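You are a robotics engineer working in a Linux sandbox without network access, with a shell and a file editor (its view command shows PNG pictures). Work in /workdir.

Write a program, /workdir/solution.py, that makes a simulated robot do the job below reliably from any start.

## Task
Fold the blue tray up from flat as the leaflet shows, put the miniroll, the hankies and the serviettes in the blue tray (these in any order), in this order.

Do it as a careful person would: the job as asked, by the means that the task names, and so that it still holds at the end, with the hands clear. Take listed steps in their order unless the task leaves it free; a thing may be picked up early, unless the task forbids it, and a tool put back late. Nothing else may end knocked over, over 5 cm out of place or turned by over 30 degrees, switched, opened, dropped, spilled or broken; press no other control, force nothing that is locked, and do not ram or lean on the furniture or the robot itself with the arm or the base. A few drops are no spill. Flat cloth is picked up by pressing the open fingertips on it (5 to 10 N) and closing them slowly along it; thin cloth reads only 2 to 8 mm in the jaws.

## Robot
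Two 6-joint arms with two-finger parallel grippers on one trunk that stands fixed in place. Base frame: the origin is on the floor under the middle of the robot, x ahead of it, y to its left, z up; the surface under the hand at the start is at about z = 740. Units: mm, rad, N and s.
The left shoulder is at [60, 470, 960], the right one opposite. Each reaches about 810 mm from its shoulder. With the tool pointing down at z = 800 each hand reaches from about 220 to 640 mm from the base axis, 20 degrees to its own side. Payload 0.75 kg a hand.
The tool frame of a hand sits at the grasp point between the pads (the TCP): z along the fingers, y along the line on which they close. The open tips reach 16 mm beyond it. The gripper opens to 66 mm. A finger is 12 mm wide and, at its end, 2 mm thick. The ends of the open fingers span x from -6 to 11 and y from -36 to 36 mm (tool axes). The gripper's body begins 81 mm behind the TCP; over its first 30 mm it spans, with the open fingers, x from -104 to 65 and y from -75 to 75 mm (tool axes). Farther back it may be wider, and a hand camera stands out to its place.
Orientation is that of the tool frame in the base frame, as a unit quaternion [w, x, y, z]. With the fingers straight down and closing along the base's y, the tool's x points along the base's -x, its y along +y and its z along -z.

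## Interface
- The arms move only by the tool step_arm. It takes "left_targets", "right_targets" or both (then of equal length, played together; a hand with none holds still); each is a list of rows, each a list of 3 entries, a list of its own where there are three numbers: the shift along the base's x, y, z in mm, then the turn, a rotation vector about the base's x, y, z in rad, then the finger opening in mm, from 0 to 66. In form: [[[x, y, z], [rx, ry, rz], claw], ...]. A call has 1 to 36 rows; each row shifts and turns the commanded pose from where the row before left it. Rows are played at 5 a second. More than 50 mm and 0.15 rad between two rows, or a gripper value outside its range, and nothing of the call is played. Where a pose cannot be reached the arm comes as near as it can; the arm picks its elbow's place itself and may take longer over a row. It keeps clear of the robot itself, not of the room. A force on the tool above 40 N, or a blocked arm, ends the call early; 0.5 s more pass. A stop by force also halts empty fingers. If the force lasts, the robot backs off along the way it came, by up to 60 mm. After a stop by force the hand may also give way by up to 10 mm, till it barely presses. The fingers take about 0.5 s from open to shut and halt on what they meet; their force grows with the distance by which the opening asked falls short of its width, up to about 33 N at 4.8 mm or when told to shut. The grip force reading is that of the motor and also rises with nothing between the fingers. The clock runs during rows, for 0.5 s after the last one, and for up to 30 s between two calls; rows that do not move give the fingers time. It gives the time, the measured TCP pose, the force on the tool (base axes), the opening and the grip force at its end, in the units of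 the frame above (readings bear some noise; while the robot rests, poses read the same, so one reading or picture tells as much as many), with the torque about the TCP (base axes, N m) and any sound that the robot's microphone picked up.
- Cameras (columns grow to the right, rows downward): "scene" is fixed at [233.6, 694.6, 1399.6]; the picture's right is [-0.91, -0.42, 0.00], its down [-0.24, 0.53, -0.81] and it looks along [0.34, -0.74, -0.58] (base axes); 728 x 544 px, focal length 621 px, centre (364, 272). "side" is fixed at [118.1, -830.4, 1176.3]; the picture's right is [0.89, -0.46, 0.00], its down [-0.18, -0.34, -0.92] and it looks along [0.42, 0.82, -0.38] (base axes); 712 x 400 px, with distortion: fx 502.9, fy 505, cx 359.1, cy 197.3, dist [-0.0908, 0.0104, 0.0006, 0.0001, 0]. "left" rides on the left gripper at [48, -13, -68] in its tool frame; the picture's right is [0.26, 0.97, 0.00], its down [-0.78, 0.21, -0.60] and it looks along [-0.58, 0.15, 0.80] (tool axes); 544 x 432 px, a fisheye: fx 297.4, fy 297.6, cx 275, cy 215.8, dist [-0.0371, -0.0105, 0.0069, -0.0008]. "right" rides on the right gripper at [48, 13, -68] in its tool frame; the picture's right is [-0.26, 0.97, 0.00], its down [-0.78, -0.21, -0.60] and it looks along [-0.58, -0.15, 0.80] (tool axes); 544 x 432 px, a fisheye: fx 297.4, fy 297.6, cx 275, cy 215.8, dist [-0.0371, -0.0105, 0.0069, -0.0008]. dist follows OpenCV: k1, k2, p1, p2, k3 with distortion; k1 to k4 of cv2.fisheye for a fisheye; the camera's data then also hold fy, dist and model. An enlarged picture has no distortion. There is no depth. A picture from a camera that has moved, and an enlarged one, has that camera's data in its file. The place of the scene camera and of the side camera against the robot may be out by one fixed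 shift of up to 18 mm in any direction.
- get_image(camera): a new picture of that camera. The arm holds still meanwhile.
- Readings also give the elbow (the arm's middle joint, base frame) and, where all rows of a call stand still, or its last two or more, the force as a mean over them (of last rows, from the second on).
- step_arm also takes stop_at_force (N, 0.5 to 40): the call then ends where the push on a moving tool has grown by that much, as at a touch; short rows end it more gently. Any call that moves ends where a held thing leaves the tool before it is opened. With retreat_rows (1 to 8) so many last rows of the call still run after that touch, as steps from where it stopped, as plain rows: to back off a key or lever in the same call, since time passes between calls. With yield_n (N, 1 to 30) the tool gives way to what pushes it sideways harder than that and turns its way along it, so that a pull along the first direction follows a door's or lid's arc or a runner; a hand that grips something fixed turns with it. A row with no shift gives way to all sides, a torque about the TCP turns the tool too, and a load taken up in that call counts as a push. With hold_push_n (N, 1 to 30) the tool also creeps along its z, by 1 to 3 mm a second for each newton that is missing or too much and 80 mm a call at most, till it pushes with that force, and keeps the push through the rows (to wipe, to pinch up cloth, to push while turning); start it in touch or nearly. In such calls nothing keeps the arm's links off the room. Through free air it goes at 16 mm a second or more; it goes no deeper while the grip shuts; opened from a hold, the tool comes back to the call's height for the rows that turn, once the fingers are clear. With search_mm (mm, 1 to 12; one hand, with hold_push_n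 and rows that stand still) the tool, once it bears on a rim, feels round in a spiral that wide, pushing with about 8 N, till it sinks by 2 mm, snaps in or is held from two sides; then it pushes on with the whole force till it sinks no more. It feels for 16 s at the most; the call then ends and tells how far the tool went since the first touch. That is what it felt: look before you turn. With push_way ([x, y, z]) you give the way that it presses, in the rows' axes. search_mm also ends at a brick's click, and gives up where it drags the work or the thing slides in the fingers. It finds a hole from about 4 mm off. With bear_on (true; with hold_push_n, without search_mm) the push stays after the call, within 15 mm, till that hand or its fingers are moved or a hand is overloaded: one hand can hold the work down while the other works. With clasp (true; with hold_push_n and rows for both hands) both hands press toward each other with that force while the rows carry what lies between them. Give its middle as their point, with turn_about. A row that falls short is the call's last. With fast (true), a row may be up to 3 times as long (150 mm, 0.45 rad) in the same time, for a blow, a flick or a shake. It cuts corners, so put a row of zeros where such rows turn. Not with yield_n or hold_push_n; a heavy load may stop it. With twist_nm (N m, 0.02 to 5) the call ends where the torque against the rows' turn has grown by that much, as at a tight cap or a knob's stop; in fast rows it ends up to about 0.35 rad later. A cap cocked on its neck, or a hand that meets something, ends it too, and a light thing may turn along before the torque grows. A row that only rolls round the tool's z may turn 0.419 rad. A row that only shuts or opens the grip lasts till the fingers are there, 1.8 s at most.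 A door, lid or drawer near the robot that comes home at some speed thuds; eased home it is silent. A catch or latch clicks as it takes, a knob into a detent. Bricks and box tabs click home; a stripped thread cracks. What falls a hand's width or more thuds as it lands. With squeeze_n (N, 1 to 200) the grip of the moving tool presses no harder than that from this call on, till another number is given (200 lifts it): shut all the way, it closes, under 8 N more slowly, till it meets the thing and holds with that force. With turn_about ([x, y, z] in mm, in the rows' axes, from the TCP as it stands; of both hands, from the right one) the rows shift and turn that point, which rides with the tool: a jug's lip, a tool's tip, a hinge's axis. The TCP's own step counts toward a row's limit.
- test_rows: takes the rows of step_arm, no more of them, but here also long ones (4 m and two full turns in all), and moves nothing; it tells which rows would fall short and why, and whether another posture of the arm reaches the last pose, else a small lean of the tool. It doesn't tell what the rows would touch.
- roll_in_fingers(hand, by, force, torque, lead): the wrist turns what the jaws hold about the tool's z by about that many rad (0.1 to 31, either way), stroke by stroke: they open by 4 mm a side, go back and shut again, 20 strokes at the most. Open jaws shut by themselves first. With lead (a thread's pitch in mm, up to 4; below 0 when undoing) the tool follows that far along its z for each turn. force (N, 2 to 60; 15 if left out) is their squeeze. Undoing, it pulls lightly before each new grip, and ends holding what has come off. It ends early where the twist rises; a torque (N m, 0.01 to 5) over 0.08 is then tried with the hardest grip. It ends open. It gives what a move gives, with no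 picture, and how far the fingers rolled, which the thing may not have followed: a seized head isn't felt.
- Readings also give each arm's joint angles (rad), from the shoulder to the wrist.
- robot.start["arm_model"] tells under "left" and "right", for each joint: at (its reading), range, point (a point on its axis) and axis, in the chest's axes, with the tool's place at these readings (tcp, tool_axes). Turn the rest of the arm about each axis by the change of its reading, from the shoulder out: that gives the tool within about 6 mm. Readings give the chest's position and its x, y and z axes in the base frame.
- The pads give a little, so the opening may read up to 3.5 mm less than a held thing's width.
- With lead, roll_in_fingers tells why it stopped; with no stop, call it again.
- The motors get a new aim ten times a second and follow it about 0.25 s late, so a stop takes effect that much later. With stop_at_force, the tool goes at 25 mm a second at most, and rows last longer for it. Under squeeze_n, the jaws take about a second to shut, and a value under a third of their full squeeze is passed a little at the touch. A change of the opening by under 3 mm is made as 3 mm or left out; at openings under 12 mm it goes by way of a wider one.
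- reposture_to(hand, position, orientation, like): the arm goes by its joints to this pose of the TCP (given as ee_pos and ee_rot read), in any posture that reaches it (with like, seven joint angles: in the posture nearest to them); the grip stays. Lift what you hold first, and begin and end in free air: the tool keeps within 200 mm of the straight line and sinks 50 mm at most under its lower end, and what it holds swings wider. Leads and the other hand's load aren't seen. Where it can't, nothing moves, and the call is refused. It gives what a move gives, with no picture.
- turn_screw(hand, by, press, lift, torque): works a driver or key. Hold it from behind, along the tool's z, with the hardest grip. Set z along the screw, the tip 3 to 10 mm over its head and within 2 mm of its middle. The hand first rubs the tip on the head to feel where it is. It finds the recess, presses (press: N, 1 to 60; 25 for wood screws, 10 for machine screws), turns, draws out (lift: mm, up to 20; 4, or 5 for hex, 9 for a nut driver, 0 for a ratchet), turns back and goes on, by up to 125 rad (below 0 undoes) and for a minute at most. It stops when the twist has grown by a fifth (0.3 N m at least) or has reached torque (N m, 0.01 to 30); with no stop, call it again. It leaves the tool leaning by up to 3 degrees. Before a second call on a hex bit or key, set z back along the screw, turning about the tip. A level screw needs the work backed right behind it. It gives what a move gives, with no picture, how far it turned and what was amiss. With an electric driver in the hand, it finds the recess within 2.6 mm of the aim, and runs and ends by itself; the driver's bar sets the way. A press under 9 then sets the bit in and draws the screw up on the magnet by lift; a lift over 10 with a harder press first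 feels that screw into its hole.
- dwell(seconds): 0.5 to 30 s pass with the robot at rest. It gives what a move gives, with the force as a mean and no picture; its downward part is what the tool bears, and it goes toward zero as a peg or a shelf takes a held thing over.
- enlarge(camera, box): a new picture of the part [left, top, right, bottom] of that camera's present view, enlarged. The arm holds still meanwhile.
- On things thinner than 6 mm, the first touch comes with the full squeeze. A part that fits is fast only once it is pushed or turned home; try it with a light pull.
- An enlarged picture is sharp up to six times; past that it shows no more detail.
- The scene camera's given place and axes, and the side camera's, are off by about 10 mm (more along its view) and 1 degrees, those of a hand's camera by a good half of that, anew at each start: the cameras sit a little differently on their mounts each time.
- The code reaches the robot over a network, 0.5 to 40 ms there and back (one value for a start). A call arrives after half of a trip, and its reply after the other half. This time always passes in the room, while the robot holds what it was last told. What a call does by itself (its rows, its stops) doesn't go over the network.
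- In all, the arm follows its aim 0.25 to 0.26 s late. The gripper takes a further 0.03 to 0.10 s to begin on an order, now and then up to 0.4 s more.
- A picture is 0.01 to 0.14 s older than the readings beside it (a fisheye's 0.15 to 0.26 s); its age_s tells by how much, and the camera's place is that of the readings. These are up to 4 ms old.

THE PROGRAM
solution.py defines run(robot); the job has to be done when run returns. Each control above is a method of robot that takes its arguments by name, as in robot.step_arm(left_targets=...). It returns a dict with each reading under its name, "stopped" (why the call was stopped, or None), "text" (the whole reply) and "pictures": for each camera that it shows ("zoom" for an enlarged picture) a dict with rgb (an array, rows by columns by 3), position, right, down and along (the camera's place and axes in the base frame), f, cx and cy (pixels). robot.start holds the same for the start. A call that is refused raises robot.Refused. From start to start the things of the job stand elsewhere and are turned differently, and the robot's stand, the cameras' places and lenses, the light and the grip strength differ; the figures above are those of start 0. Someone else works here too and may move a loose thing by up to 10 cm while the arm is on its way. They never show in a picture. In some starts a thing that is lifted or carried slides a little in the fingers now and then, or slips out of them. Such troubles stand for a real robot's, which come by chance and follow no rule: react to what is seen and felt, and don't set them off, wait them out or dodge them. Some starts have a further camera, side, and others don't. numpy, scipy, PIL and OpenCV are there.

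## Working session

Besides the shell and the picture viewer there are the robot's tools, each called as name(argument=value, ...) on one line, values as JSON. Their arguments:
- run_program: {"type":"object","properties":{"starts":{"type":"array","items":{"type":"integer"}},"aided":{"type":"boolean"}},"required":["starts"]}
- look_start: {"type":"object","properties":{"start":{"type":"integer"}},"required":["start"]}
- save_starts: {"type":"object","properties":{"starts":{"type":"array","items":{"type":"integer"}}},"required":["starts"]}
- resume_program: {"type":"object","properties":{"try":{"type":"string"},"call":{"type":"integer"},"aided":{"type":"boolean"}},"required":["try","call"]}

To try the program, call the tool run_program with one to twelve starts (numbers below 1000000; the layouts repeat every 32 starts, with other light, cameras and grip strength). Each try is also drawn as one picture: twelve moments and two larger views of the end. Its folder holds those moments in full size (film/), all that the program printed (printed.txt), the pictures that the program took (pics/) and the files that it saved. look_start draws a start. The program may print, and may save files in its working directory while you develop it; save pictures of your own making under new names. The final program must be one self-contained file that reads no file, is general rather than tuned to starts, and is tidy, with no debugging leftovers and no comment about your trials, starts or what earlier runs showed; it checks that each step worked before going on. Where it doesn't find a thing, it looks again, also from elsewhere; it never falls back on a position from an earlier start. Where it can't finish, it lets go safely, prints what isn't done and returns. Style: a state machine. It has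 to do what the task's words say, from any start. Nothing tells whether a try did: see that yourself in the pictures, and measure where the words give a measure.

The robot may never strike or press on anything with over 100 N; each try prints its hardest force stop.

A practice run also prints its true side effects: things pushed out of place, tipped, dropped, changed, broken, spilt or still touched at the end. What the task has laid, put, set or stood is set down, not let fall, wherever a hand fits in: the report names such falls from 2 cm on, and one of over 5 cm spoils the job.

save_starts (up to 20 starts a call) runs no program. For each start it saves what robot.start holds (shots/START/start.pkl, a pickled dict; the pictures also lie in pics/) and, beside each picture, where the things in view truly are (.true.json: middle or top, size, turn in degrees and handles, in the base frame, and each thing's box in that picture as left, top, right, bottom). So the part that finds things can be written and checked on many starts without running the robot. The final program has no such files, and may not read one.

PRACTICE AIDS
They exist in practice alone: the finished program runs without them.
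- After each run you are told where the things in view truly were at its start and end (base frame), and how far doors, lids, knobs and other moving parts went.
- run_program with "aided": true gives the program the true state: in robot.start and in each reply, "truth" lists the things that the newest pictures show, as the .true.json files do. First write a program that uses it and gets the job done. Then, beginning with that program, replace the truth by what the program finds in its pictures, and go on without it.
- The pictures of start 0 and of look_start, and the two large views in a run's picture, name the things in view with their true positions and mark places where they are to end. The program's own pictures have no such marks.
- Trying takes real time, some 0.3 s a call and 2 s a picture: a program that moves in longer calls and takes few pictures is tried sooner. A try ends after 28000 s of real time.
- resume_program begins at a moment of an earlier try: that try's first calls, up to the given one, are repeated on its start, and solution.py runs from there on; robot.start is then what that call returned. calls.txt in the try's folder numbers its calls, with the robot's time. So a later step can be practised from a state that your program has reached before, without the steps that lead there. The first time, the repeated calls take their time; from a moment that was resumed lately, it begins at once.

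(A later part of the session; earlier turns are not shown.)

```bash
cd /workdir && cat src/a_arm.py src/b_see.py
```

```text
"""Folds a card tray up from its flat blank and packs a roll and two packs into it.

Lengths are in mm and forces in N; angles are in degrees where poses of the job are
named and in radians inside the kinematics. The tray's own axes are X across it (away
from the robot) and Y along it (to the left).
"""
import collections
import itertools

import cv2
import numpy as np
from scipy import ndimage
from scipy.spatial.transform import Rotation

rad, deg = np.radians, np.degrees
X, Y, Z = np.eye(3)
NO_PUSH = np.zeros(3)
TABLE = 740.0
SIDE = {"left": 1, "right": -1}
OTHER = {"left": "right", "right": "left"}
HAND_AT = {1: "left", -1: "right"}


# ---------------------------------------------------------------- geometry

def norm(v):
    return float(np.linalg.norm(v))


def unit(v):
    return np.asarray(v, float) / max(norm(v), 1e-9)


def turn(v):
    """Rotation matrix of a rotation vector."""
    return cv2.Rodrigues(np.asarray(v, float))[0]


def turn_of(R):
    return Rotation.from_matrix(R).as_rotvec()


def level(angle):
    """Level unit vector at an angle from the x axis."""
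    return np.array([np.cos(angle), np.sin(angle), 0.0])


def wrapped(angle, period):
    return (angle + period / 2) % period - period / 2


def posture(back, lean=0.0, tilt=0.0):
    """Hand pointing down with its x axis along the level direction `back`; the fingers
    swing by `lean` degrees toward that axis and by `tilt` degrees along the jaws' line."""
    return np.c_[back, np.cross(-Z, back), -Z] @ turn(-X * rad(tilt)) @ turn(Y * rad(lean))


# ---------------------------------------------------------------- arms

JOINTS = [0, 1, 3, 4, 5, 6]
UPPER_ARM, FOREARM, WRIST_TO_TCP, CRANK = 305.9, 300.0, 199.8, 0.1974
TOOL_AXES = np.array([[0, 0, 1], [0, 1, 0], [-1, 0, 0.0]])
STIFFNESS = np.array([60, 140, 170, 15, 30, 10.0])
FINGERTIP = np.array([0, 0, 16.0])
WRIST_TO_TIP = WRIST_TO_TCP + FINGERTIP[2]
REACH, WRIST_BEND, WRIST_ROLL = 583.0, 0.2, 2.92
SHOULDER = {name: np.array([60, 470 * side, 960.0]) for name, side in SIDE.items()}


def finger_points(jaws, side):
    """Points round one finger, from the middle of the fingertips in tool axes."""
    return np.array([(x * min(6 + 0.3 * up, 27), side * (jaws / 2 + y * (2 + min(0.27 * up, 25))), -up)
                     for up in range(0, 97, 16) for x in (-1, 0, 1) for y in (0, 1)])


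class Arm:
    """One arm: its kinematics, its errors as far as known, and the plan it follows.

    Plans are made for the true hand. `offset` (true minus read joint angles) and a model
    of how the soft joints come to rest off their aim turn them into commands.
    """

    def __init__(self, name, reading):
        self.name = name
        self.mirror = -SIDE[name]
        self.shoulder = SHOULDER[name]
        self.offset = np.zeros(6)
        self.point = FINGERTIP
        self.jaws = min(reading[name + "_grip_width"], 66)
        self.read(reading)
        self.restart()

    def chain(self, q):
        """TCP, tool axes, joint axes and a point on each joint's axis."""
        m = self.mirror
        A = turn(Z * m * q[0])
        elbow = self.shoulder + A @ turn(Y * (q[1] + CRANK)) @ Z * UPPER_ARM
        B = A @ turn(Y * (q[1] + q[2] - np.pi / 2))
        wrist = elbow + B[:, 0] * FOREARM
        C = B @ turn(X * m * q[3])
        D = C @ turn(Y * q[4])
        R = D @ turn(X * m * q[5]) @ TOOL_AXES
        axes = np.array([m * Z, A[:, 1], A[:, 1], m * B[:, 0], C[:, 1], m * D[:, 0]])
        points = np.array([self.shoulder, self.shoulder, elbow, wrist, wrist, wrist])
        return wrist + R[:, 2] * WRIST_TO_TCP, R, axes, points

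    def solve(self, tcp, R, near=None):
        """Joint angles for a pose of the TCP, the wrist's nearest to `near`."""
        w = tcp - R[:, 2] * WRIST_TO_TCP - self.shoulder
        d = min(norm(w), UPPER_ARM + FOREARM - 0.01)
        pan = np.arctan2(w[1], w[0])
        lift = np.arctan2(np.hypot(w[0], w[1]), w[2]) - np.arccos(
            (UPPER_ARM ** 2 + d * d - FOREARM ** 2) / (2 * UPPER_ARM * d))
        bend = np.arccos((d * d - UPPER_ARM ** 2 - FOREARM ** 2) / (2 * UPPER_ARM * FOREARM))
        M = (turn(Z * pan) @ turn(Y * (lift + bend - np.pi / 2))).T @ R @ TOOL_AXES.T
        m = self.mirror
        q = np.array([m * pan, lift - CRANK, bend + CRANK, m * np.arctan2(M[1, 0], -M[2, 0]),
                      np.arccos(np.clip(M[0, 0], -1, 1)), m * np.arctan2(M[0, 1], M[0, 2])])
        if near is None:
            return q
        options = [q, q * [1, 1, 1, 1, -1, 1] + [0, 0, 0, np.pi, 0, np.pi]]
        for option in options:
            option[3:] = near[3:] + wrapped(option[3:] - near[3:], 2 * np.pi)
        return min(options, key=lambda option: abs(option - near).sum())

    def reachable(self, tip, R, reach=REACH):
        """The place nearest to `tip`, at its height, that the fingertips reach with ease."""
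        w = tip - R[:, 2] * WRIST_TO_TIP - self.shoulder
        excess = np.hypot(w[0], w[1]) - np.sqrt(reach ** 2 - w[2] ** 2)
        return tip - unit(w * [1, 1, 0]) * max(excess, 0)

    def read(self, reading):
        w, x, y, z = reading[self.name + "_ee_rot"]
        self.read_pose = (np.array(reading[self.name + "_ee_pos"]),
                          Rotation.from_quat([x, y, z, w]).as_matrix())
        self.read_q = self.solve(*self.read_pose, np.array(reading[self.name + "_joint angles"])[JOINTS])
        self.force = np.array(reading[self.name + "_contact_force"])
        self.torque = np.array(reading[self.name + "_ft_torque"])
        self.width = reading[self.name + "_grip_width"]
        self.grip_force = reading[self.name + "_finger_force"]

    def where(self, point=None):
        """Where a point of the hand (the working point, if none is given) truly is."""
        tcp, R = self.chain(self.read_q + self.offset)[:2]
        return tcp + R @ (self.point if point is None else point)

    def axes(self):
        return self.chain(self.read_q + self.offset)[1]

    def lag(self):
        return self.where() - self.tip

    def stretch(self, tip, R):
        """Distance from the shoulder to the wrist at a pose of the fingertips."""
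        return norm(tip - R[:, 2] * WRIST_TO_TIP - self.shoulder)

    def restart(self, push=NO_PUSH):
        """Plans on from the measured pose, in which the robot holds the arm after a stop."""
        self.q = self.read_q + self.offset
        self.tip, self.R = self.where(), self.axes()
        self.push = push
        self.heading = np.zeros(6)
        self.sent = self.chain(self.read_q - self.give())[:2]

    def work_with(self, point):
        """Makes another point of the hand the one that waypoints place."""
        self.tip = self.tip + self.R @ (point - self.point)
        self.point = np.array(point, float)

    def give(self):
        """How far the joints rest from their aim: by weight, friction and the planned push."""
        tcp, R, axes, points = self.chain(self.q)
        torque = lambda at, force: np.cross(axes, at - points) @ force / 1000
        weight = (torque(points[2], -2.8 * Z) * [1, 1, 0, 0, 0, 0] + torque(points[3], -2.5 * Z)
                  + torque(tcp + R @ [-15, 0, -115], -2.1 * Z))
        play = np.array([1.7, 5.2 * abs(weight[1]), 6.8, 2, 4, 2]) * 1e-3
        return (weight - torque(self.tip, self.push)) / STIFFNESS - play * self.heading

    def plan(self, waypoints, speed, rate):
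        """Cuts waypoints (tip, axes, jaws, push; None keeps a value) into rows.

        High above the table, wide turns go by the joints, which keeps the wrist off its ends.
        """
        now, steps = [self.tip, self.R, self.jaws, self.push], []
        for waypoint in waypoints:
            goal = [old if new is None else new
                    for old, new in itertools.zip_longest(now, waypoint)]
            shift, swing, gain = goal[0] - now[0], turn_of(goal[1] @ now[1].T), goal[3] - now[3]
            count = max(1, norm(shift) / speed, norm(swing) / rate, norm(gain) / 3)
            begin = self.solve(now[0] - now[1] @ self.point, now[1], None if steps else self.q)
            change = self.solve(goal[0] - goal[1] @ self.point, goal[1]) - begin
            by_joints = now[0][2] > TABLE + 110 and norm(change[3:]) > 0.6
            count = int(np.ceil(max(count, by_joints * norm(change[3:]) / rate)))
            for part in np.arange(1, count + 1) / count:
                R = self.chain(begin + change * part)[1] if by_joints else turn(swing * part) @ now[1]
                jaws = goal[2] if min(now[2], goal[2]) < 12 else round(now[2] + (goal[2] - now[2]) * part)
                steps.append((now[0] + shift * part, R, jaws, now[3] + gain * part))
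            now = goal
        return steps

    def row(self, step):
        self.tip, self.R, self.jaws, self.push = step
        q = self.solve(self.tip - self.R @ self.point, self.R, self.q)
        self.heading = np.clip(self.heading + (q - self.q) / 0.002, -1, 1)
        self.q = q
        tcp, R = self.chain(q - self.offset - self.give())[:2]
        shift, swing = tcp - self.sent[0], turn_of(R @ self.sent[1].T)
        shift = unit(shift) * min(norm(shift), 49.5)
        swing = unit(swing) * min(norm(swing), 0.149)
        self.sent = self.sent[0] + shift, turn(swing) @ self.sent[1]
        return [shift.tolist(), swing.tolist(), float(self.jaws)]

    def learn(self):
        """At rest in free air: takes most of the miss into the next commands."""
        tcp, R = self.chain(self.q - self.offset)[:2]
        self.sent = (self.sent[0] + 0.6 * (self.read_pose[0] - tcp),
                     turn(0.6 * turn_of(self.read_pose[1] @ R.T)) @ self.sent[1])


class Jolt(Exception):
    """A move was cut short, by the force limit or by a carried thing slipping out."""


class Body:
    """Both arms, moved together along waypoints."""

    def __init__(self, robot):
        self.robot = robot
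        self.arms = {name: Arm(name, robot.start) for name in SIDE}
        self.clicks = 0
        self.carrying = False

    def take(self, reply):
        for arm in self.arms.values():
            arm.read(reply)
        self.clicks += sum(line.count("click") for line in reply["text"].split("\n") if "heard" in line)

    def go(self, paths, speed=35, rate=0.14, rest=0, free=False, **options):
        """Follows the waypoints of each hand in `paths`, `speed` mm and `rate` rad a row."""
        plans = {name: self.arms[name].plan(path, speed, rate) for name, path in paths.items()}
        length = max(map(len, plans.values())) + rest
        for plan in plans.values():
            plan += plan[-1:] * (length - len(plan))
        done = 0
        while done < length:
            rows = {name + "_targets": [self.arms[name].row(step) for step in plan[done:done + 36]]
                    for name, plan in plans.items()}
            reply = self.robot.step_arm(**rows, **options)
            self.take(reply)
            slipped = "left the tool" in reply["text"]
            if reply["stopped"] and (self.carrying or not slipped):
                self.carrying &= not slipped
                for arm in self.arms.values():
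                    arm.restart()
                raise Jolt(reply["stopped"])
            reached = done + 36
            if reply["stopped"] or "out of reach" in reply["text"]:
                free = False
                for name, plan in plans.items():
                    arm = self.arms[name]
                    arm.restart(NO_PUSH if reply["stopped"] else arm.push)
                    gaps = [norm(tip - arm.tip) + 100 * norm(R - arm.R) for tip, R, *_ in plan[done:done + 36]]
                    reached = min(reached, done + 1 + int(np.argmin(gaps)))
            done = reached
        if free:
            for name in plans:
                self.arms[name].learn()

    def dwell(self, seconds):
        self.take(self.robot.dwell(seconds=seconds))


# ---------------------------------------------------------------- pictures

CELL = 8.0
MAP = np.stack(np.meshgrid(np.arange(80, 900, CELL), np.arange(-680, 681, CELL), TABLE, indexing="ij"), -1)[:, :, 0]


def away_from(point):
    """Level distance of each cell of the map from a point."""
    return np.linalg.norm((MAP - point)[..., :2], axis=-1)


def climb(state, spread, score, rounds, loyalty=0):
    """Tries each number of `state` within its spread, ever finer, and keeps the best score."""
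    home = state.copy()
    for width in 0.55 ** np.arange(rounds):
        for index in np.flatnonzero(spread):
            values = state[index] + spread[index] * width * np.linspace(-1, 1, 13)
            away = abs(values - home[index]) / spread[index]
            values, scores = values[away <= 1.001], []
            for state[index] in values:
                scores.append(score())
            state[index] = values[np.argmax(scores - loyalty * away[away <= 1.001])]


class Camera:
    """A camera and how far it truly sits from its given place (shift, turn)."""

    def __init__(self, arm=None):
        self.arm = arm
        self.error = np.zeros(6)
        self.doubt = np.repeat([6, rad(0.5)] if arm else [15, rad(1.2)], 3)


class Picture:
    """A picture sorted into colours, with the geometry to project into it."""

    def __init__(self, data, camera):
        self.data, self.camera, self.arm = data, camera, camera.arm
        u, _, v = np.linalg.svd(np.c_[data["right"], data["down"], data["along"]])
        self.given = np.array(data["position"], float), u @ v
        self.q = self.arm.read_q if self.arm else None
        rgb = cv2.GaussianBlur(data["rgb"].astype(np.float32), (0, 0), 0.7)
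        red, green, blue = np.moveaxis(np.log(rgb + 8), -1, 0)
        self.shape = red.shape
        self.bright = rgb.max(-1)
        self.cool, self.green = blue - red, green - (red + blue) / 2
        self.blueness = (rgb[..., 2] - rgb[..., 0]) / (rgb[..., 2] + rgb[..., 0] + 20)
        vivid = np.median(np.r_[self.cool[self.cool > 0.45], np.zeros(500)])
        self.blue = ((self.cool > max(0.26, 0.38 * vivid))
                     & (self.green > -0.08) & (self.green < 0.12 + 0.12 * self.cool))
        self.warm = (self.cool < -0.14) & (self.bright > 25)
        self.place(np.zeros(6))
        self.clear = self.beside_fingers()
        self.blue &= self.clear
        self.warm &= self.clear
        self.sort_against_table(rgb[..., 1])
        self.vote = cv2.resize(self.blue.astype(np.float32) - self.warm, None, fx=0.25, fy=0.25,
                               interpolation=cv2.INTER_AREA)

    def beside_fingers(self):
        """Mask without the hand's own fingers, which a colour cast can make pass for card or table."""
        if not self.arm:
            return np.ones(self.shape, bool)
        tip, R = self.arm.where(FINGERTIP), self.arm.axes()
        outlines = [self.project(tip + finger_points(self.arm.width, side)[:-6] @ R.T) for side in (-1, 1)]
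        return self.cover([cv2.convexHull(outline.astype(np.float32))[:, 0] for outline in outlines]) == 0

    def sort_against_table(self, light):
< truncated lines 341-361 >
...Works out where the camera truly was, from the errors as now known and its arm's slack."""
        position, axes = self.given
        self.slack, self.mount = slack, np.eye(3)
        if self.arm:
            read_tcp, read_R = self.arm.chain(self.q)[:2]
            tcp, self.mount, *self.joints = self.arm.chain(self.q + self.arm.offset + self.slack)
            swing = self.mount @ read_R.T
            position, axes = tcp + swing @ (position - read_tcp), swing @ axes
        self.position = position + self.mount @ self.camera.error[:3]
        self.axes = turn(self.mount @ self.camera.error[3:]) @ axes

    def project(self, points):
        data = self.data
        x, y, z = np.moveaxis((points - self.position) @ self.axes, -1, 0)
        if data.get("model") == "fisheye":
            r = np.maximum(np.hypot(x, y), 1e-9)
            angle = np.minimum(np.arctan2(r, z), 1.5)
            scale = angle * np.polyval([*data["dist"][::-1], 1], angle ** 2) / r
        else:
            scale = 1 / np.maximum(z, 1)
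        return np.stack([data["cx"] + data["f"] * x * scale,
                         data["cy"] + data.get("fy", data["f"]) * y * scale], -1)

    def mm_per_pixel(self, point):
        return norm(point - self.position) / self.data["f"]

    def at(self, layer, pixels, outside=0):
        """A layer's nearest values at some pixels."""
        u, v = np.moveaxis(np.rint(pixels).astype(int), -1, 0)
        inside = (u >= 0) & (v >= 0) & (u < self.shape[1]) & (v < self.shape[0])
        return np.where(inside, layer[v * inside, u * inside], outside)

    def cover(self, polygons, scale=1.0):
        """Mask of what the polygons (in pixels) cover."""
        mask = np.zeros(self.shape if scale == 1 else self.vote.shape, np.uint8)
        for polygon in polygons:
            corners = np.clip((polygon + 0.5) * scale - 0.5, -9000, 9000) * 16
            cv2.fillPoly(mask, [corners.astype(np.int32)], 1, shift=4)
        return mask

    def blue_edges(self, pixels, normals, reach):
        """Along each normal: how far off blue ends on something warm, and whether it does."""
        steps = np.arange(-reach - 3, reach + 3.1, 0.5)
        u, v = np.moveaxis(pixels[:, None] + normals[:, None] * steps[:, None], -1, 0)
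        line = ndimage.map_coordinates(self.blueness, [v, u], order=1, cval=0)
        blue, warm = (self.at(layer, np.stack([u, v], -1), False) for layer in (self.blue, self.warm))
        steps, fall = steps[6:-6], np.maximum(line[:, 4:-8] - line[:, 8:-4], 0)
        score = fall * (blue[:, :-12] & warm[:, 12:]) * (1 - 0.4 * abs(steps) / reach)
        weight = (fall * (abs(steps - steps[score.argmax(1), None]) <= 1.5)) ** 2
        return weight @ steps / np.maximum(weight.sum(1), 1e-9), score.max(1) > 0.05


# ---------------------------------------------------------------- the tray

CARD = 2.8
WALL_HINGE, WALL_EDGE, EAR_HINGE = 66.5, 130.5, 105.0
END_HINGE, TOP_HINGE, INNER_HINGE, INNER_EDGE = 108.4, 171.4, 178.1, 240.6
FLOOR_END = 100.0


def blank_panels():
    """name: (parent, a point on the hinge, the way away from it, corners), parents first."""
    strip = lambda a, y0, b, y1: np.array([(-a, y0), (a, y0), (b, y1), (-b, y1)])
    panels = {"base": (None, None, None, strip(WALL_HINGE, -END_HINGE, WALL_HINGE, END_HINGE))}
    for sx in (-1, 1):
        corners = strip(104.5, sx * WALL_HINGE, 104.5, sx * WALL_EDGE)[:, ::-1]
        panels["wall", sx] = "base", sx * WALL_HINGE * X, sx * X, corners
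        for sy in (-1, 1):
            corners = np.array([(68.5, 104.5), (128.3, 104.5), (126.4, 143), (112.7, 167.8), (71, 167.8)])
            panels["ear", sx, sy] = ("wall", sx), sy * EAR_HINGE * Y, sy * Y, corners * (sx, sy)
    for sy in (-1, 1):
        parent = "base"
        for name, a, y0, b, y1 in (("outer", 67, END_HINGE, 67, TOP_HINGE),
                                   ("top", 66, TOP_HINGE, 65, INNER_HINGE),
                                   ("inner", 63.7, INNER_HINGE, 62.2, INNER_EDGE)):
            panels[name, sy] = parent, sy * y0 * Y, sy * Y, strip(a, sy * y0, b, sy * y1)
            parent = name, sy
    return panels


def panel_rims(spacing=11):
    """Points round all panels: place, way along the rim, panel number, whether at a corner."""
    rows = []
    for number, (*_, corners) in enumerate(PANELS.values()):
        for a, b in zip(corners, np.roll(corners, -1, 0)):
            count = int(np.ceil(norm(b - a) / spacing))
            rows += [(np.r_[a + (b - a) * i / count, 0], np.r_[unit(b - a), 0], number, i == 0)
                     for i in range(count)]
    return [np.array(column) for column in zip(*rows)]


PANELS = blank_panels()
HINGES = list(PANELS)[1:]
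RIM, RIM_WAY, RIM_PANEL, RIM_CORNER = panel_rims()
PANEL_STARTS = np.flatnonzero(np.diff(RIM_PANEL)) + 1


def hangs_on(panel, hinge):
    return panel is not None and (panel == hinge or hangs_on(PANELS[panel][0], hinge))


CARRIED = np.array([[hangs_on(panel, hinge) for hinge in HINGES] for panel in PANELS])


class Tray:
    """The tray as x, y, yaw and the angles of its twelve creases."""

    def __init__(self, x=0.0, y=0.0, yaw=0.0):
        self.state = np.r_[x, y, yaw, np.zeros(len(HINGES))]

    def __getitem__(self, hinge):
        return float(deg(self.state[3 + HINGES.index(hinge)]))

    def __setitem__(self, hinge, degrees):
        self.state[3 + HINGES.index(hinge)] = rad(degrees)

    def moved(self, pose):
        other = Tray()
        other.state = np.r_[pose, self.state[3:]]
        return other

    @property
    def axes(self):
        return turn(Z * self.state[2])

    def at(self, x, y, z):
        """A place in the tray's axes, z above the table, in the base frame."""
        return np.r_[self.state[:2], TABLE] + self.axes @ [x, y, z]

    def local(self, point):
        return (point - self.at(0, 0, 0)) @ self.axes

    def frames(self):
        """Turn and shift of each panel, and an axis and a point for each crease."""
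        frames, creases = {"base": (self.axes, self.at(0, 0, CARD / 2))}, []
        for hinge, angle in zip(HINGES, self.state[3:]):
            parent, point, away, _ = PANELS[hinge]
            R, t = frames[parent]
            axis = np.array([away[1], -away[0], 0])
            folded = R @ turn(axis * angle)
            frames[hinge] = folded, t + (R - folded) @ point
            creases.append((R @ axis, t + R @ point))
        return [np.array(column) for column in (*zip(*frames.values()), *zip(*creases))]

    def rim(self, eye):
        """The rim points on the faces that look toward `eye`, and the rim's ways."""
        R, t = self.frames()[:2]
        facing = np.sign(np.sum((eye - t) * R[:, :, 2], 1))[:, None]
        t = t + facing * R[:, :, 2] * CARD / 2
        R = R[RIM_PANEL]
        return np.einsum("nij,nj->ni", R, RIM) + t[RIM_PANEL], np.einsum("nij,nj->ni", R, RIM_WAY)

    def overlap(self, pictures):
        """Blue less table-coloured area (mm2) that the tray would cover in the pictures."""
        total = 0.0
        for picture in pictures:
            pixels = picture.project(self.rim(picture.position)[0])
            mask = picture.cover(np.split(pixels, PANEL_STARTS), 0.25)
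            total += cv2.sumElems(mask * picture.vote)[0] * (4 * picture.mm_per_pixel(self.at(0, 0, 0))) ** 2
        return total

    def silhouette(self, picture):
        """Rim points on the outline in a picture: numbers, pixels and outward normals.

        Panels seen edge-on show their brown rim instead of a blue face, and are left out.
        """
        points, ways = self.rim(picture.position)
        pixels = picture.project(points)
        polygons = np.split(pixels, PANEL_STARTS)
        mask = picture.cover(polygons)
        edge_on = [abs(unit(rim.mean(0) - picture.position) @ R[:, 2]) < 0.14
                   for rim, R in zip(np.split(points, PANEL_STARTS), self.frames()[0])]
        normals = (picture.project(points + ways) - pixels)[:, ::-1] * [1, -1]
        normals /= np.maximum(np.linalg.norm(normals, axis=1), 1e-9)[:, None]
        covered = lambda away: picture.at(mask, pixels + normals * away, 2)
        normals *= np.where(covered(2.5) == 1, -1, 1)[:, None]
        gap = 6 / picture.mm_per_pixel(self.at(0, 0, 0)) + 3
        unclear = cv2.dilate(picture.cover(itertools.compress(polygons, edge_on)), np.ones((2 * int(gap),) * 2))
        chosen = np.flatnonzero((covered(-2.5) == 1) & (covered(2.5) == 0) & (covered(gap) == 0)
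                                & (picture.at(unclear, pixels) == 0) & ~RIM_CORNER)
        return chosen, pixels[chosen], normals[chosen]

    def match(self, picture, reach):
        """Outline points paired with the edges seen within `reach` mm of them."""
        chosen, pixels, normals = self.silhouette(picture)
        if len(chosen) == 0:
            return chosen, pixels, normals
        reach = np.clip(np.round(reach / picture.mm_per_pixel(self.at(0, 0, 0))), 3, 45)
        off, found = picture.blue_edges(pixels, normals, reach)
        return chosen[found], (pixels + normals * off[:, None])[found], normals[found]

    def agreement(self, pictures):
        """How many outline points the pictures bear out, and how many they speak against."""
        good = bad = 0
        for picture in pictures:
            _, pixels, normals = self.silhouette(picture)
            margin = normals * (4 / picture.mm_per_pixel(self.at(0, 0, 0)) + 1)
            look = lambda layer, side: picture.at(layer, pixels + side * margin, False)
            good += np.sum(look(picture.blue, -1) & look(picture.warm, 1))
            bad += np.sum(look(picture.warm, -1) | look(picture.blue, 1))
        return good, bad


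# ---------------------------------------------------------------- fitting

JOINT_DOUBT = rad([2, 1, 1, 5, 1.5, 5])
JOINT_SLACK = rad([0.3, 0.15, 0.15, 0.5, 0.4, 0.5])


def levers(points, pulls, axes, pivots):
    """Effect of small turns about some axes on residuals that grow along `pulls`."""
    return np.einsum("nkj,kj->nk", np.cross(points[:, None] - pivots, pulls[:, None]), axes)


class Fit:
    """Least squares on the tray's outline in some pictures.

    The tray's state and a little slack in the joints of each picture are always free;
    with `calibrating`, so are the errors of the arms and cameras.
    """

    def __init__(self, tray, doubt, pictures, calibrating=False):
        self.tray, self.pictures = tray, pictures
        self.blocks = [(tray.state, tray.state.copy(), doubt)]
        self.blocks += [(picture.slack, 0, JOINT_SLACK) for picture in pictures if picture.arm]
        self.arms = []
        if calibrating:
            cameras = list(dict.fromkeys(picture.camera for picture in pictures))
            self.arms = [camera.arm for camera in cameras if camera.arm]
            self.blocks += [(camera.error, 0, camera.doubt) for camera in cameras]
            self.blocks += [(arm.offset, 0, JOINT_DOUBT) for arm in self.arms]
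        self.doubt = np.concatenate([doubt for _, _, doubt in self.blocks])

    def rows(self, *parts):
        """Jacobian rows from (block, columns) pairs; blocks that are not free drop out."""
        given = {id(block): columns for block, columns in parts}
        count = len(parts[0][1])
        return np.hstack([given.get(id(block), np.zeros((count, len(block)))) for block, _, _ in self.blocks])

    def edge_terms(self, picture, chosen, edges, normals, tolerance):
        tray, scale = self.tray, picture.mm_per_pixel(self.tray.at(0, 0, 0))
        points = tray.rim(picture.position)[0][chosen]
        miss = lambda shift: np.sum((picture.project(points + shift) - edges) * normals, 1)
        error = miss(0)
        pulls = np.stack([miss(axis) - error for axis in np.eye(3)], 1)
        creases = levers(points, pulls, *tray.frames()[2:]) * CARRIED[RIM_PANEL[chosen]]
        parts = [(tray.state, np.c_[pulls[:, :2], levers(points, pulls, Z[None], tray.at(0, 0, 0)), creases]),
                 (picture.camera.error,
                  -np.c_[pulls @ picture.mount, levers(points, pulls, picture.mount.T, picture.position)])]
        if picture.arm:
            joints = -levers(points, pulls, *picture.joints)
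            parts += [(picture.slack, joints), (picture.arm.offset, joints)]
        weight = 1 / np.hypot(0.6, 0.6 / scale) / np.hypot(1, error * scale / tolerance)
        return self.rows(*parts) * weight[:, None], error * weight

    def arm_terms(self):
        """The fingertips are never far from where they are read."""
        doubt = np.array([5, 5, 3.0])
        for arm in self.arms:
            read = np.array([400, SIDE[arm.name] * 120, TABLE])
            tcp, R, axes, pivots = arm.chain(arm.solve(read + FINGERTIP, posture(-X)) + arm.offset)
            tip = tcp + R @ FINGERTIP
            yield self.rows((arm.offset, np.cross(axes, tip - pivots).T)) / doubt[:, None], (tip - read) / doubt

    def run(self, reaches):
        """Pairs the outline with edges within ever shorter reaches (mm) and solves."""
        for reach in reaches:
            matches = [self.tray.match(picture, reach) for picture in self.pictures]
            for tolerance in (reach / 2, reach / 4):
                terms = [self.edge_terms(picture, *match, max(tolerance, 1))
                         for picture, match in zip(self.pictures, matches)]
                J, error = map(np.concatenate, zip(*terms, *self.arm_terms()))
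                J = J * self.doubt
                prior = np.concatenate([(block - mean) / doubt for block, mean, doubt in self.blocks])
                step = -np.linalg.solve(J.T @ J + np.eye(len(prior)), J.T @ error + prior) * self.doubt
                for block, _, _ in self.blocks:
                    block += step[:len(block)]
                    step = step[len(block):]
                for picture in self.pictures:
                    picture.place(picture.slack)


def footprint(polygons, half):
    """Raster of polygons seen from above, `half` cells to each side of the origin."""
    mask = np.zeros(2 * np.broadcast_to(half, 2) + 1, np.uint8)
    for polygon in polygons:
        corners = (polygon[:, :2] / CELL + half)[:, ::-1]
        cv2.fillPoly(mask, [np.rint(corners * 16).astype(np.int32)], 1, shift=4)
    return mask


def find_tray(tray, pictures):
    """Puts the tray where its plan view best covers blue and is ringed by the table."""
    votes = np.zeros(MAP.shape[:2], np.float32)
    for picture in pictures:
        votes += picture.at(picture.blue * 1.0 - picture.warm, picture.project(MAP))
    best = -np.inf
    for yaw in rad(np.arange(-90, 90, 5)):
        inside = footprint(np.split(tray.moved([0, 0, yaw]).rim(Z * 1e4)[0], PANEL_STARTS), 38)
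        template = 2.0 * inside - cv2.dilate(inside, np.ones((9, 9), np.uint8))
        score = cv2.filter2D(votes, -1, template, borderType=cv2.BORDER_CONSTANT)
        if score.max() > best:
            best, pose = score.max(), [*MAP.reshape(-1, 3)[score.argmax(), :2], yaw]
    tray.state[:3] = pose
```

```bash
cd /workdir && cat src/e_hands.py
```

```text
# ---------------------------------------------------------------- hand skills

SAFE = 135.0
LANDING = (12, 7, 4.5, 2, -0.5, -3)


class Hands:
    """What the hands can do, given where the tray is believed to be."""

    def __init__(self, robot, tray):
        self.body = Body(robot)
        self.arms, self.go, self.tray = self.body.arms, self.body.go, tray
        self.pressing = {}

    def based(self, tip, R, jaws, push=NO_PUSH):
        """A waypoint in the tray's axes, in the base frame."""
        return self.tray.at(*tip), self.tray.axes @ R, jaws, self.tray.axes @ push

    def follow(self, step, legs, **options):
        self.arms[step.hand].work_with(step.point)
        for speed, path in legs:
            self.go({step.hand: [self.based(*waypoint) for waypoint in path]}, speed, 0.145, **options)

    def rise(self, hands):
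        """Eases off whatever the hands press on and lifts them straight up."""
        paths = {}
        for hand in hands:
            arm = self.arms[hand]
            arm.work_with(FINGERTIP)
            if arm.tip[2] < TABLE + SAFE - 1:
                here = arm.tip + arm.lag() * [0.7, 0.7, 0] if hand in self.pressing else arm.tip
                paths[hand] = [(here, None, None, NO_PUSH), (here + Z * 14,),
                               (arm.reachable(np.r_[here[:2], TABLE + SAFE], arm.R),)]
            self.pressing.pop(hand, None)
        if paths:
            self.go(paths, rest=1)

    def travel(self, goals):
        """Takes the hands over everything to above their goals (fingertips, axes, jaws)."""
        self.rise(goals)
        self.go({hand: [(self.arms[hand].reachable(np.r_[tip[:2], max(tip[2], TABLE + SAFE)], R), R, jaws)]
                 for hand, (tip, R, jaws, *_) in goals.items()}, 40, rest=2, free=True)

    def press(self, holds, force):
        """Lands the hands on the card and leaves them pressing."""
        poses = {hand: self.based(*pose) for hand, pose in holds.items()}
        self.go({hand: [(np.r_[tip[:2], self.arms[hand].tip[2] - 10], R), (tip + Z * 26,)]
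                 for hand, (tip, R, *_) in poses.items()}, free=True)
        self.go({hand: [(tip + Z * height,) for height in LANDING] + [(tip - Z * 5, None, None, -Z * force)]
                 for hand, (tip, *_) in poses.items()})
        self.pressing |= {hand: pose[0] for hand, pose in holds.items()}

    def descend(self, step):
        """Brings the working hand down to just above the step's first waypoint."""
        arm = self.arms[step.hand]
        arm.work_with(step.point)
        tip, R, jaws, _ = self.based(*step.legs[0][1][0])
        self.go({step.hand: [(np.r_[tip[:2], max(arm.tip[2] - 10, tip[2] + 25)], R, jaws), (tip + Z * 25,)]},
                free=True)
        self.go({step.hand: [(tip + Z * 8,)]}, 9, free=True)

    def drag(self, holds, goal, force):
        """Slides the tray to `goal` under the fingertips and notes where they got it.

        The hand with the longer way presses harder, so that the other one does not pin the card.
        """
        change = goal - self.tray.state[:3]
        count = int((norm(change[:2]) + 140 * abs(change[2])) / 7) + 1
        stages = [self.tray.moved(goal - change * part / count) for part in range(count)][::-1]
        ways = {hand: stages[-1].at(*tip) - self.tray.at(*tip) for hand, (tip, *_) in holds.items()}
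        push = lambda way: (0.6 * unit(way) - Z) * force * (0.45 + 0.55 * norm(way) / max(*map(norm, ways.values()), 1))
        paths = {}
        for hand, (tip, R, _) in holds.items():
            spot = np.r_[tip[:2], self.arms[hand].where()[2] - TABLE - 1]
            paths[hand] = ([(self.tray.at(*spot), None, None, push(ways[hand]))]
                           + [(tray.at(*spot), tray.axes @ R) for tray in stages])
        self.go(paths)
        left, right = (self.arms[hand].where() for hand in SIDE)
        self.tray.state[2] = np.arctan2((right - left)[0], (left - right)[1])
        middle = self.tray.at(*np.mean([tip for tip, *_ in holds.values()], 0))
        self.tray.state[:2] += ((left + right) / 2 - middle)[:2]

    def crease(self, step, gap, squeeze, force, shove):
        """Pinches a flat flap between its edge and its crease and rolls it up to break the crease.

        The outer fingertip lands beside the edge; the hand rolls until the inner one bears the load.
        """
        arm = self.arms[step.hand]
        inward = -self.tray.axes @ step.outward
        spot = self.tray.at(*step.edge) - gap * inward
        rolled = lambda angle: self.tray.axes @ step.rolled(angle)
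        move = lambda *waypoint, **options: self.go({step.hand: [waypoint]}, **options)

        move(spot + Z * 5, speed=3, free=True)
        arm.work_with((step.point + step.pivot) / 2)
        self.go({step.hand: [(arm.tip - Z * 7,), (None, None, None, -Z * force)]}, 2.4)
        angle = -4.5
        for number in range(9):
            torque = arm.torque @ np.cross(Z, inward)
            if number and torque < -0.15:
                break
            angle += np.clip(0.3 + torque, 0.3, 0.8)
            move(None, rolled(angle))

        force += (np.clip(arm.force[2], 19, 23) - arm.force[2]) / 2.2
        self.go({step.hand: [(None, None, None, -Z * force), (None, None, 45)]}, squeeze_n=squeeze)
        arm.work_with(step.pivot * [1, arm.width / 66, 1])
        arm.tip = arm.tip + inward * (66 - arm.width) / 2
        for angle, rate, share in ((angle + 1, 0.01, 1), (20, 0.08, 1), (40, 0.08, 0.65)):
            force -= max(norm(arm.force) - 27, 0) / 2
            if arm.width > 50:
                move(None, rolled(angle), None, (shove * inward - Z * force) * share, rate=rate)
        move(None, None, 66, NO_PUSH, squeeze_n=200)
        self.go({step.hand: [(arm.tip + Z * 20,), (arm.tip + Z * 60, rolled(0))]}, 14)

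    def raise_wall(self, step):
        """Holds the wall overfolded for a while, so that it springs back to upright."""
        self.follow(step, step.legs[:-1])
        self.body.dwell(8)
        self.follow(step, step.legs[-1:])

    def fold_ear(self, step):
        """Tells whether the ear was in the jaws all the way."""
        arm = self.arms[step.hand]
        holding = lambda: 0.5 < arm.width < 9
        self.follow(step, step.legs[:2])
        if not holding():
            self.go({step.hand: [(None, None, 44), (None,)]})
            return False
        self.follow(step, step.legs[2:-1])
        self.body.dwell(4)
        held = holding()
        self.follow(step, step.legs[-1:])
        return held

    def close_end(self, step):
        """Pinches the end's two walls together and slides down them, till the tabs click and once more.

        Where the tabs catch on the floor, rocking the hand lifts the inner wall over it.
        """
        arm, sy = self.arms[step.hand], step.part[1]
        astride = lambda height, tilt=0, jaws=0, push=NO_PUSH: self.based(
            np.array([0, sy * 104, height]), posture(-X, 0, -sy * tilt), jaws, push)
        move = lambda *path, **options: self.go({step.hand: path}, **options)

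        self.follow(step, step.legs)
        self.go({OTHER[step.hand]: [(None, None, None, NO_PUSH)]})
        for height in (12, 24):
            if height > 12:
                move(astride(height, jaws=arm.jaws), speed=4)
            move(astride(height), speed=3, rest=1)
            for _ in range(4):
                if arm.width > 11:
                    move(astride(height, 6), astride(height), rate=0.04)
            for squeeze, depth in ((12, 0), (4, 0), (4, 4), (8, height - 5)):
                if self.body.clicks < 2 or depth > 10:
                    move(astride(height - depth, push=-Z * min(depth, 4)), speed=2, rest=1 + (depth == 0),
                         squeeze_n=squeeze)
            move((None, None, None, NO_PUSH), rest=1, squeeze_n=3)
            move((None, None, max(arm.width + 7, 15)), rest=1, squeeze_n=200)
        move((None, None, 24), (None, None, 36))

    def hover(self, hand, tip, R, jaws):
        """Brings the open fingers to just short of a thing."""
        near = self.arms[hand].reachable(tip - R[:, 2] * 45, R, REACH + 10)
        self.go({hand: [(None, None, jaws), (near, R)]}, 30, free=True)

    def take(self, hand, tip, width):
        """Closes on a thing from above and tells whether something of its width is held."""
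        arm = self.arms[hand]
        self.go({hand: [(tip,)]}, 10)
        if arm.lag()[2] > 9:
            return False
        self.go({hand: [(None, None, 0), (None,), (None,)]}, squeeze_n=15)
        self.body.carrying = abs(arm.width - width + 2) < 7
        return self.body.carrying

    def carry(self, hand, path, speed, **options):
        """Moves a held thing; a grip that has closed on nothing counts as a jolt."""
        arm = self.arms[hand]
        width = arm.width
        self.go({hand: path}, speed, 0.1, **options)
        if arm.width < width - 12:
            self.body.carrying = False
            raise Jolt("the thing slipped out")

    def let_go(self, hand, gap=8):
        arm = self.arms[hand]
        self.body.carrying = False
        self.go({hand: [(None, None, min(max(arm.width + gap, 14), 66), NO_PUSH), (None,)]}, squeeze_n=200)

    def pull(self, hand, tip, R, shift):
        """Slides a thing along the table with the closed fingertips on its top."""
        arm = self.arms[hand]
        self.go({hand: [(arm.reachable(tip + Z * 26, R, REACH + 10), R, 0)]}, 30, free=True)
        self.go({hand: [(tip + Z * height,) for height in LANDING] + [(tip - Z * 6, None, None, -Z * 3)]})
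        self.pressing[hand] = tip
        self.go({hand: [(arm.tip + shift,)]}, 8)
        self.rise([hand])
```

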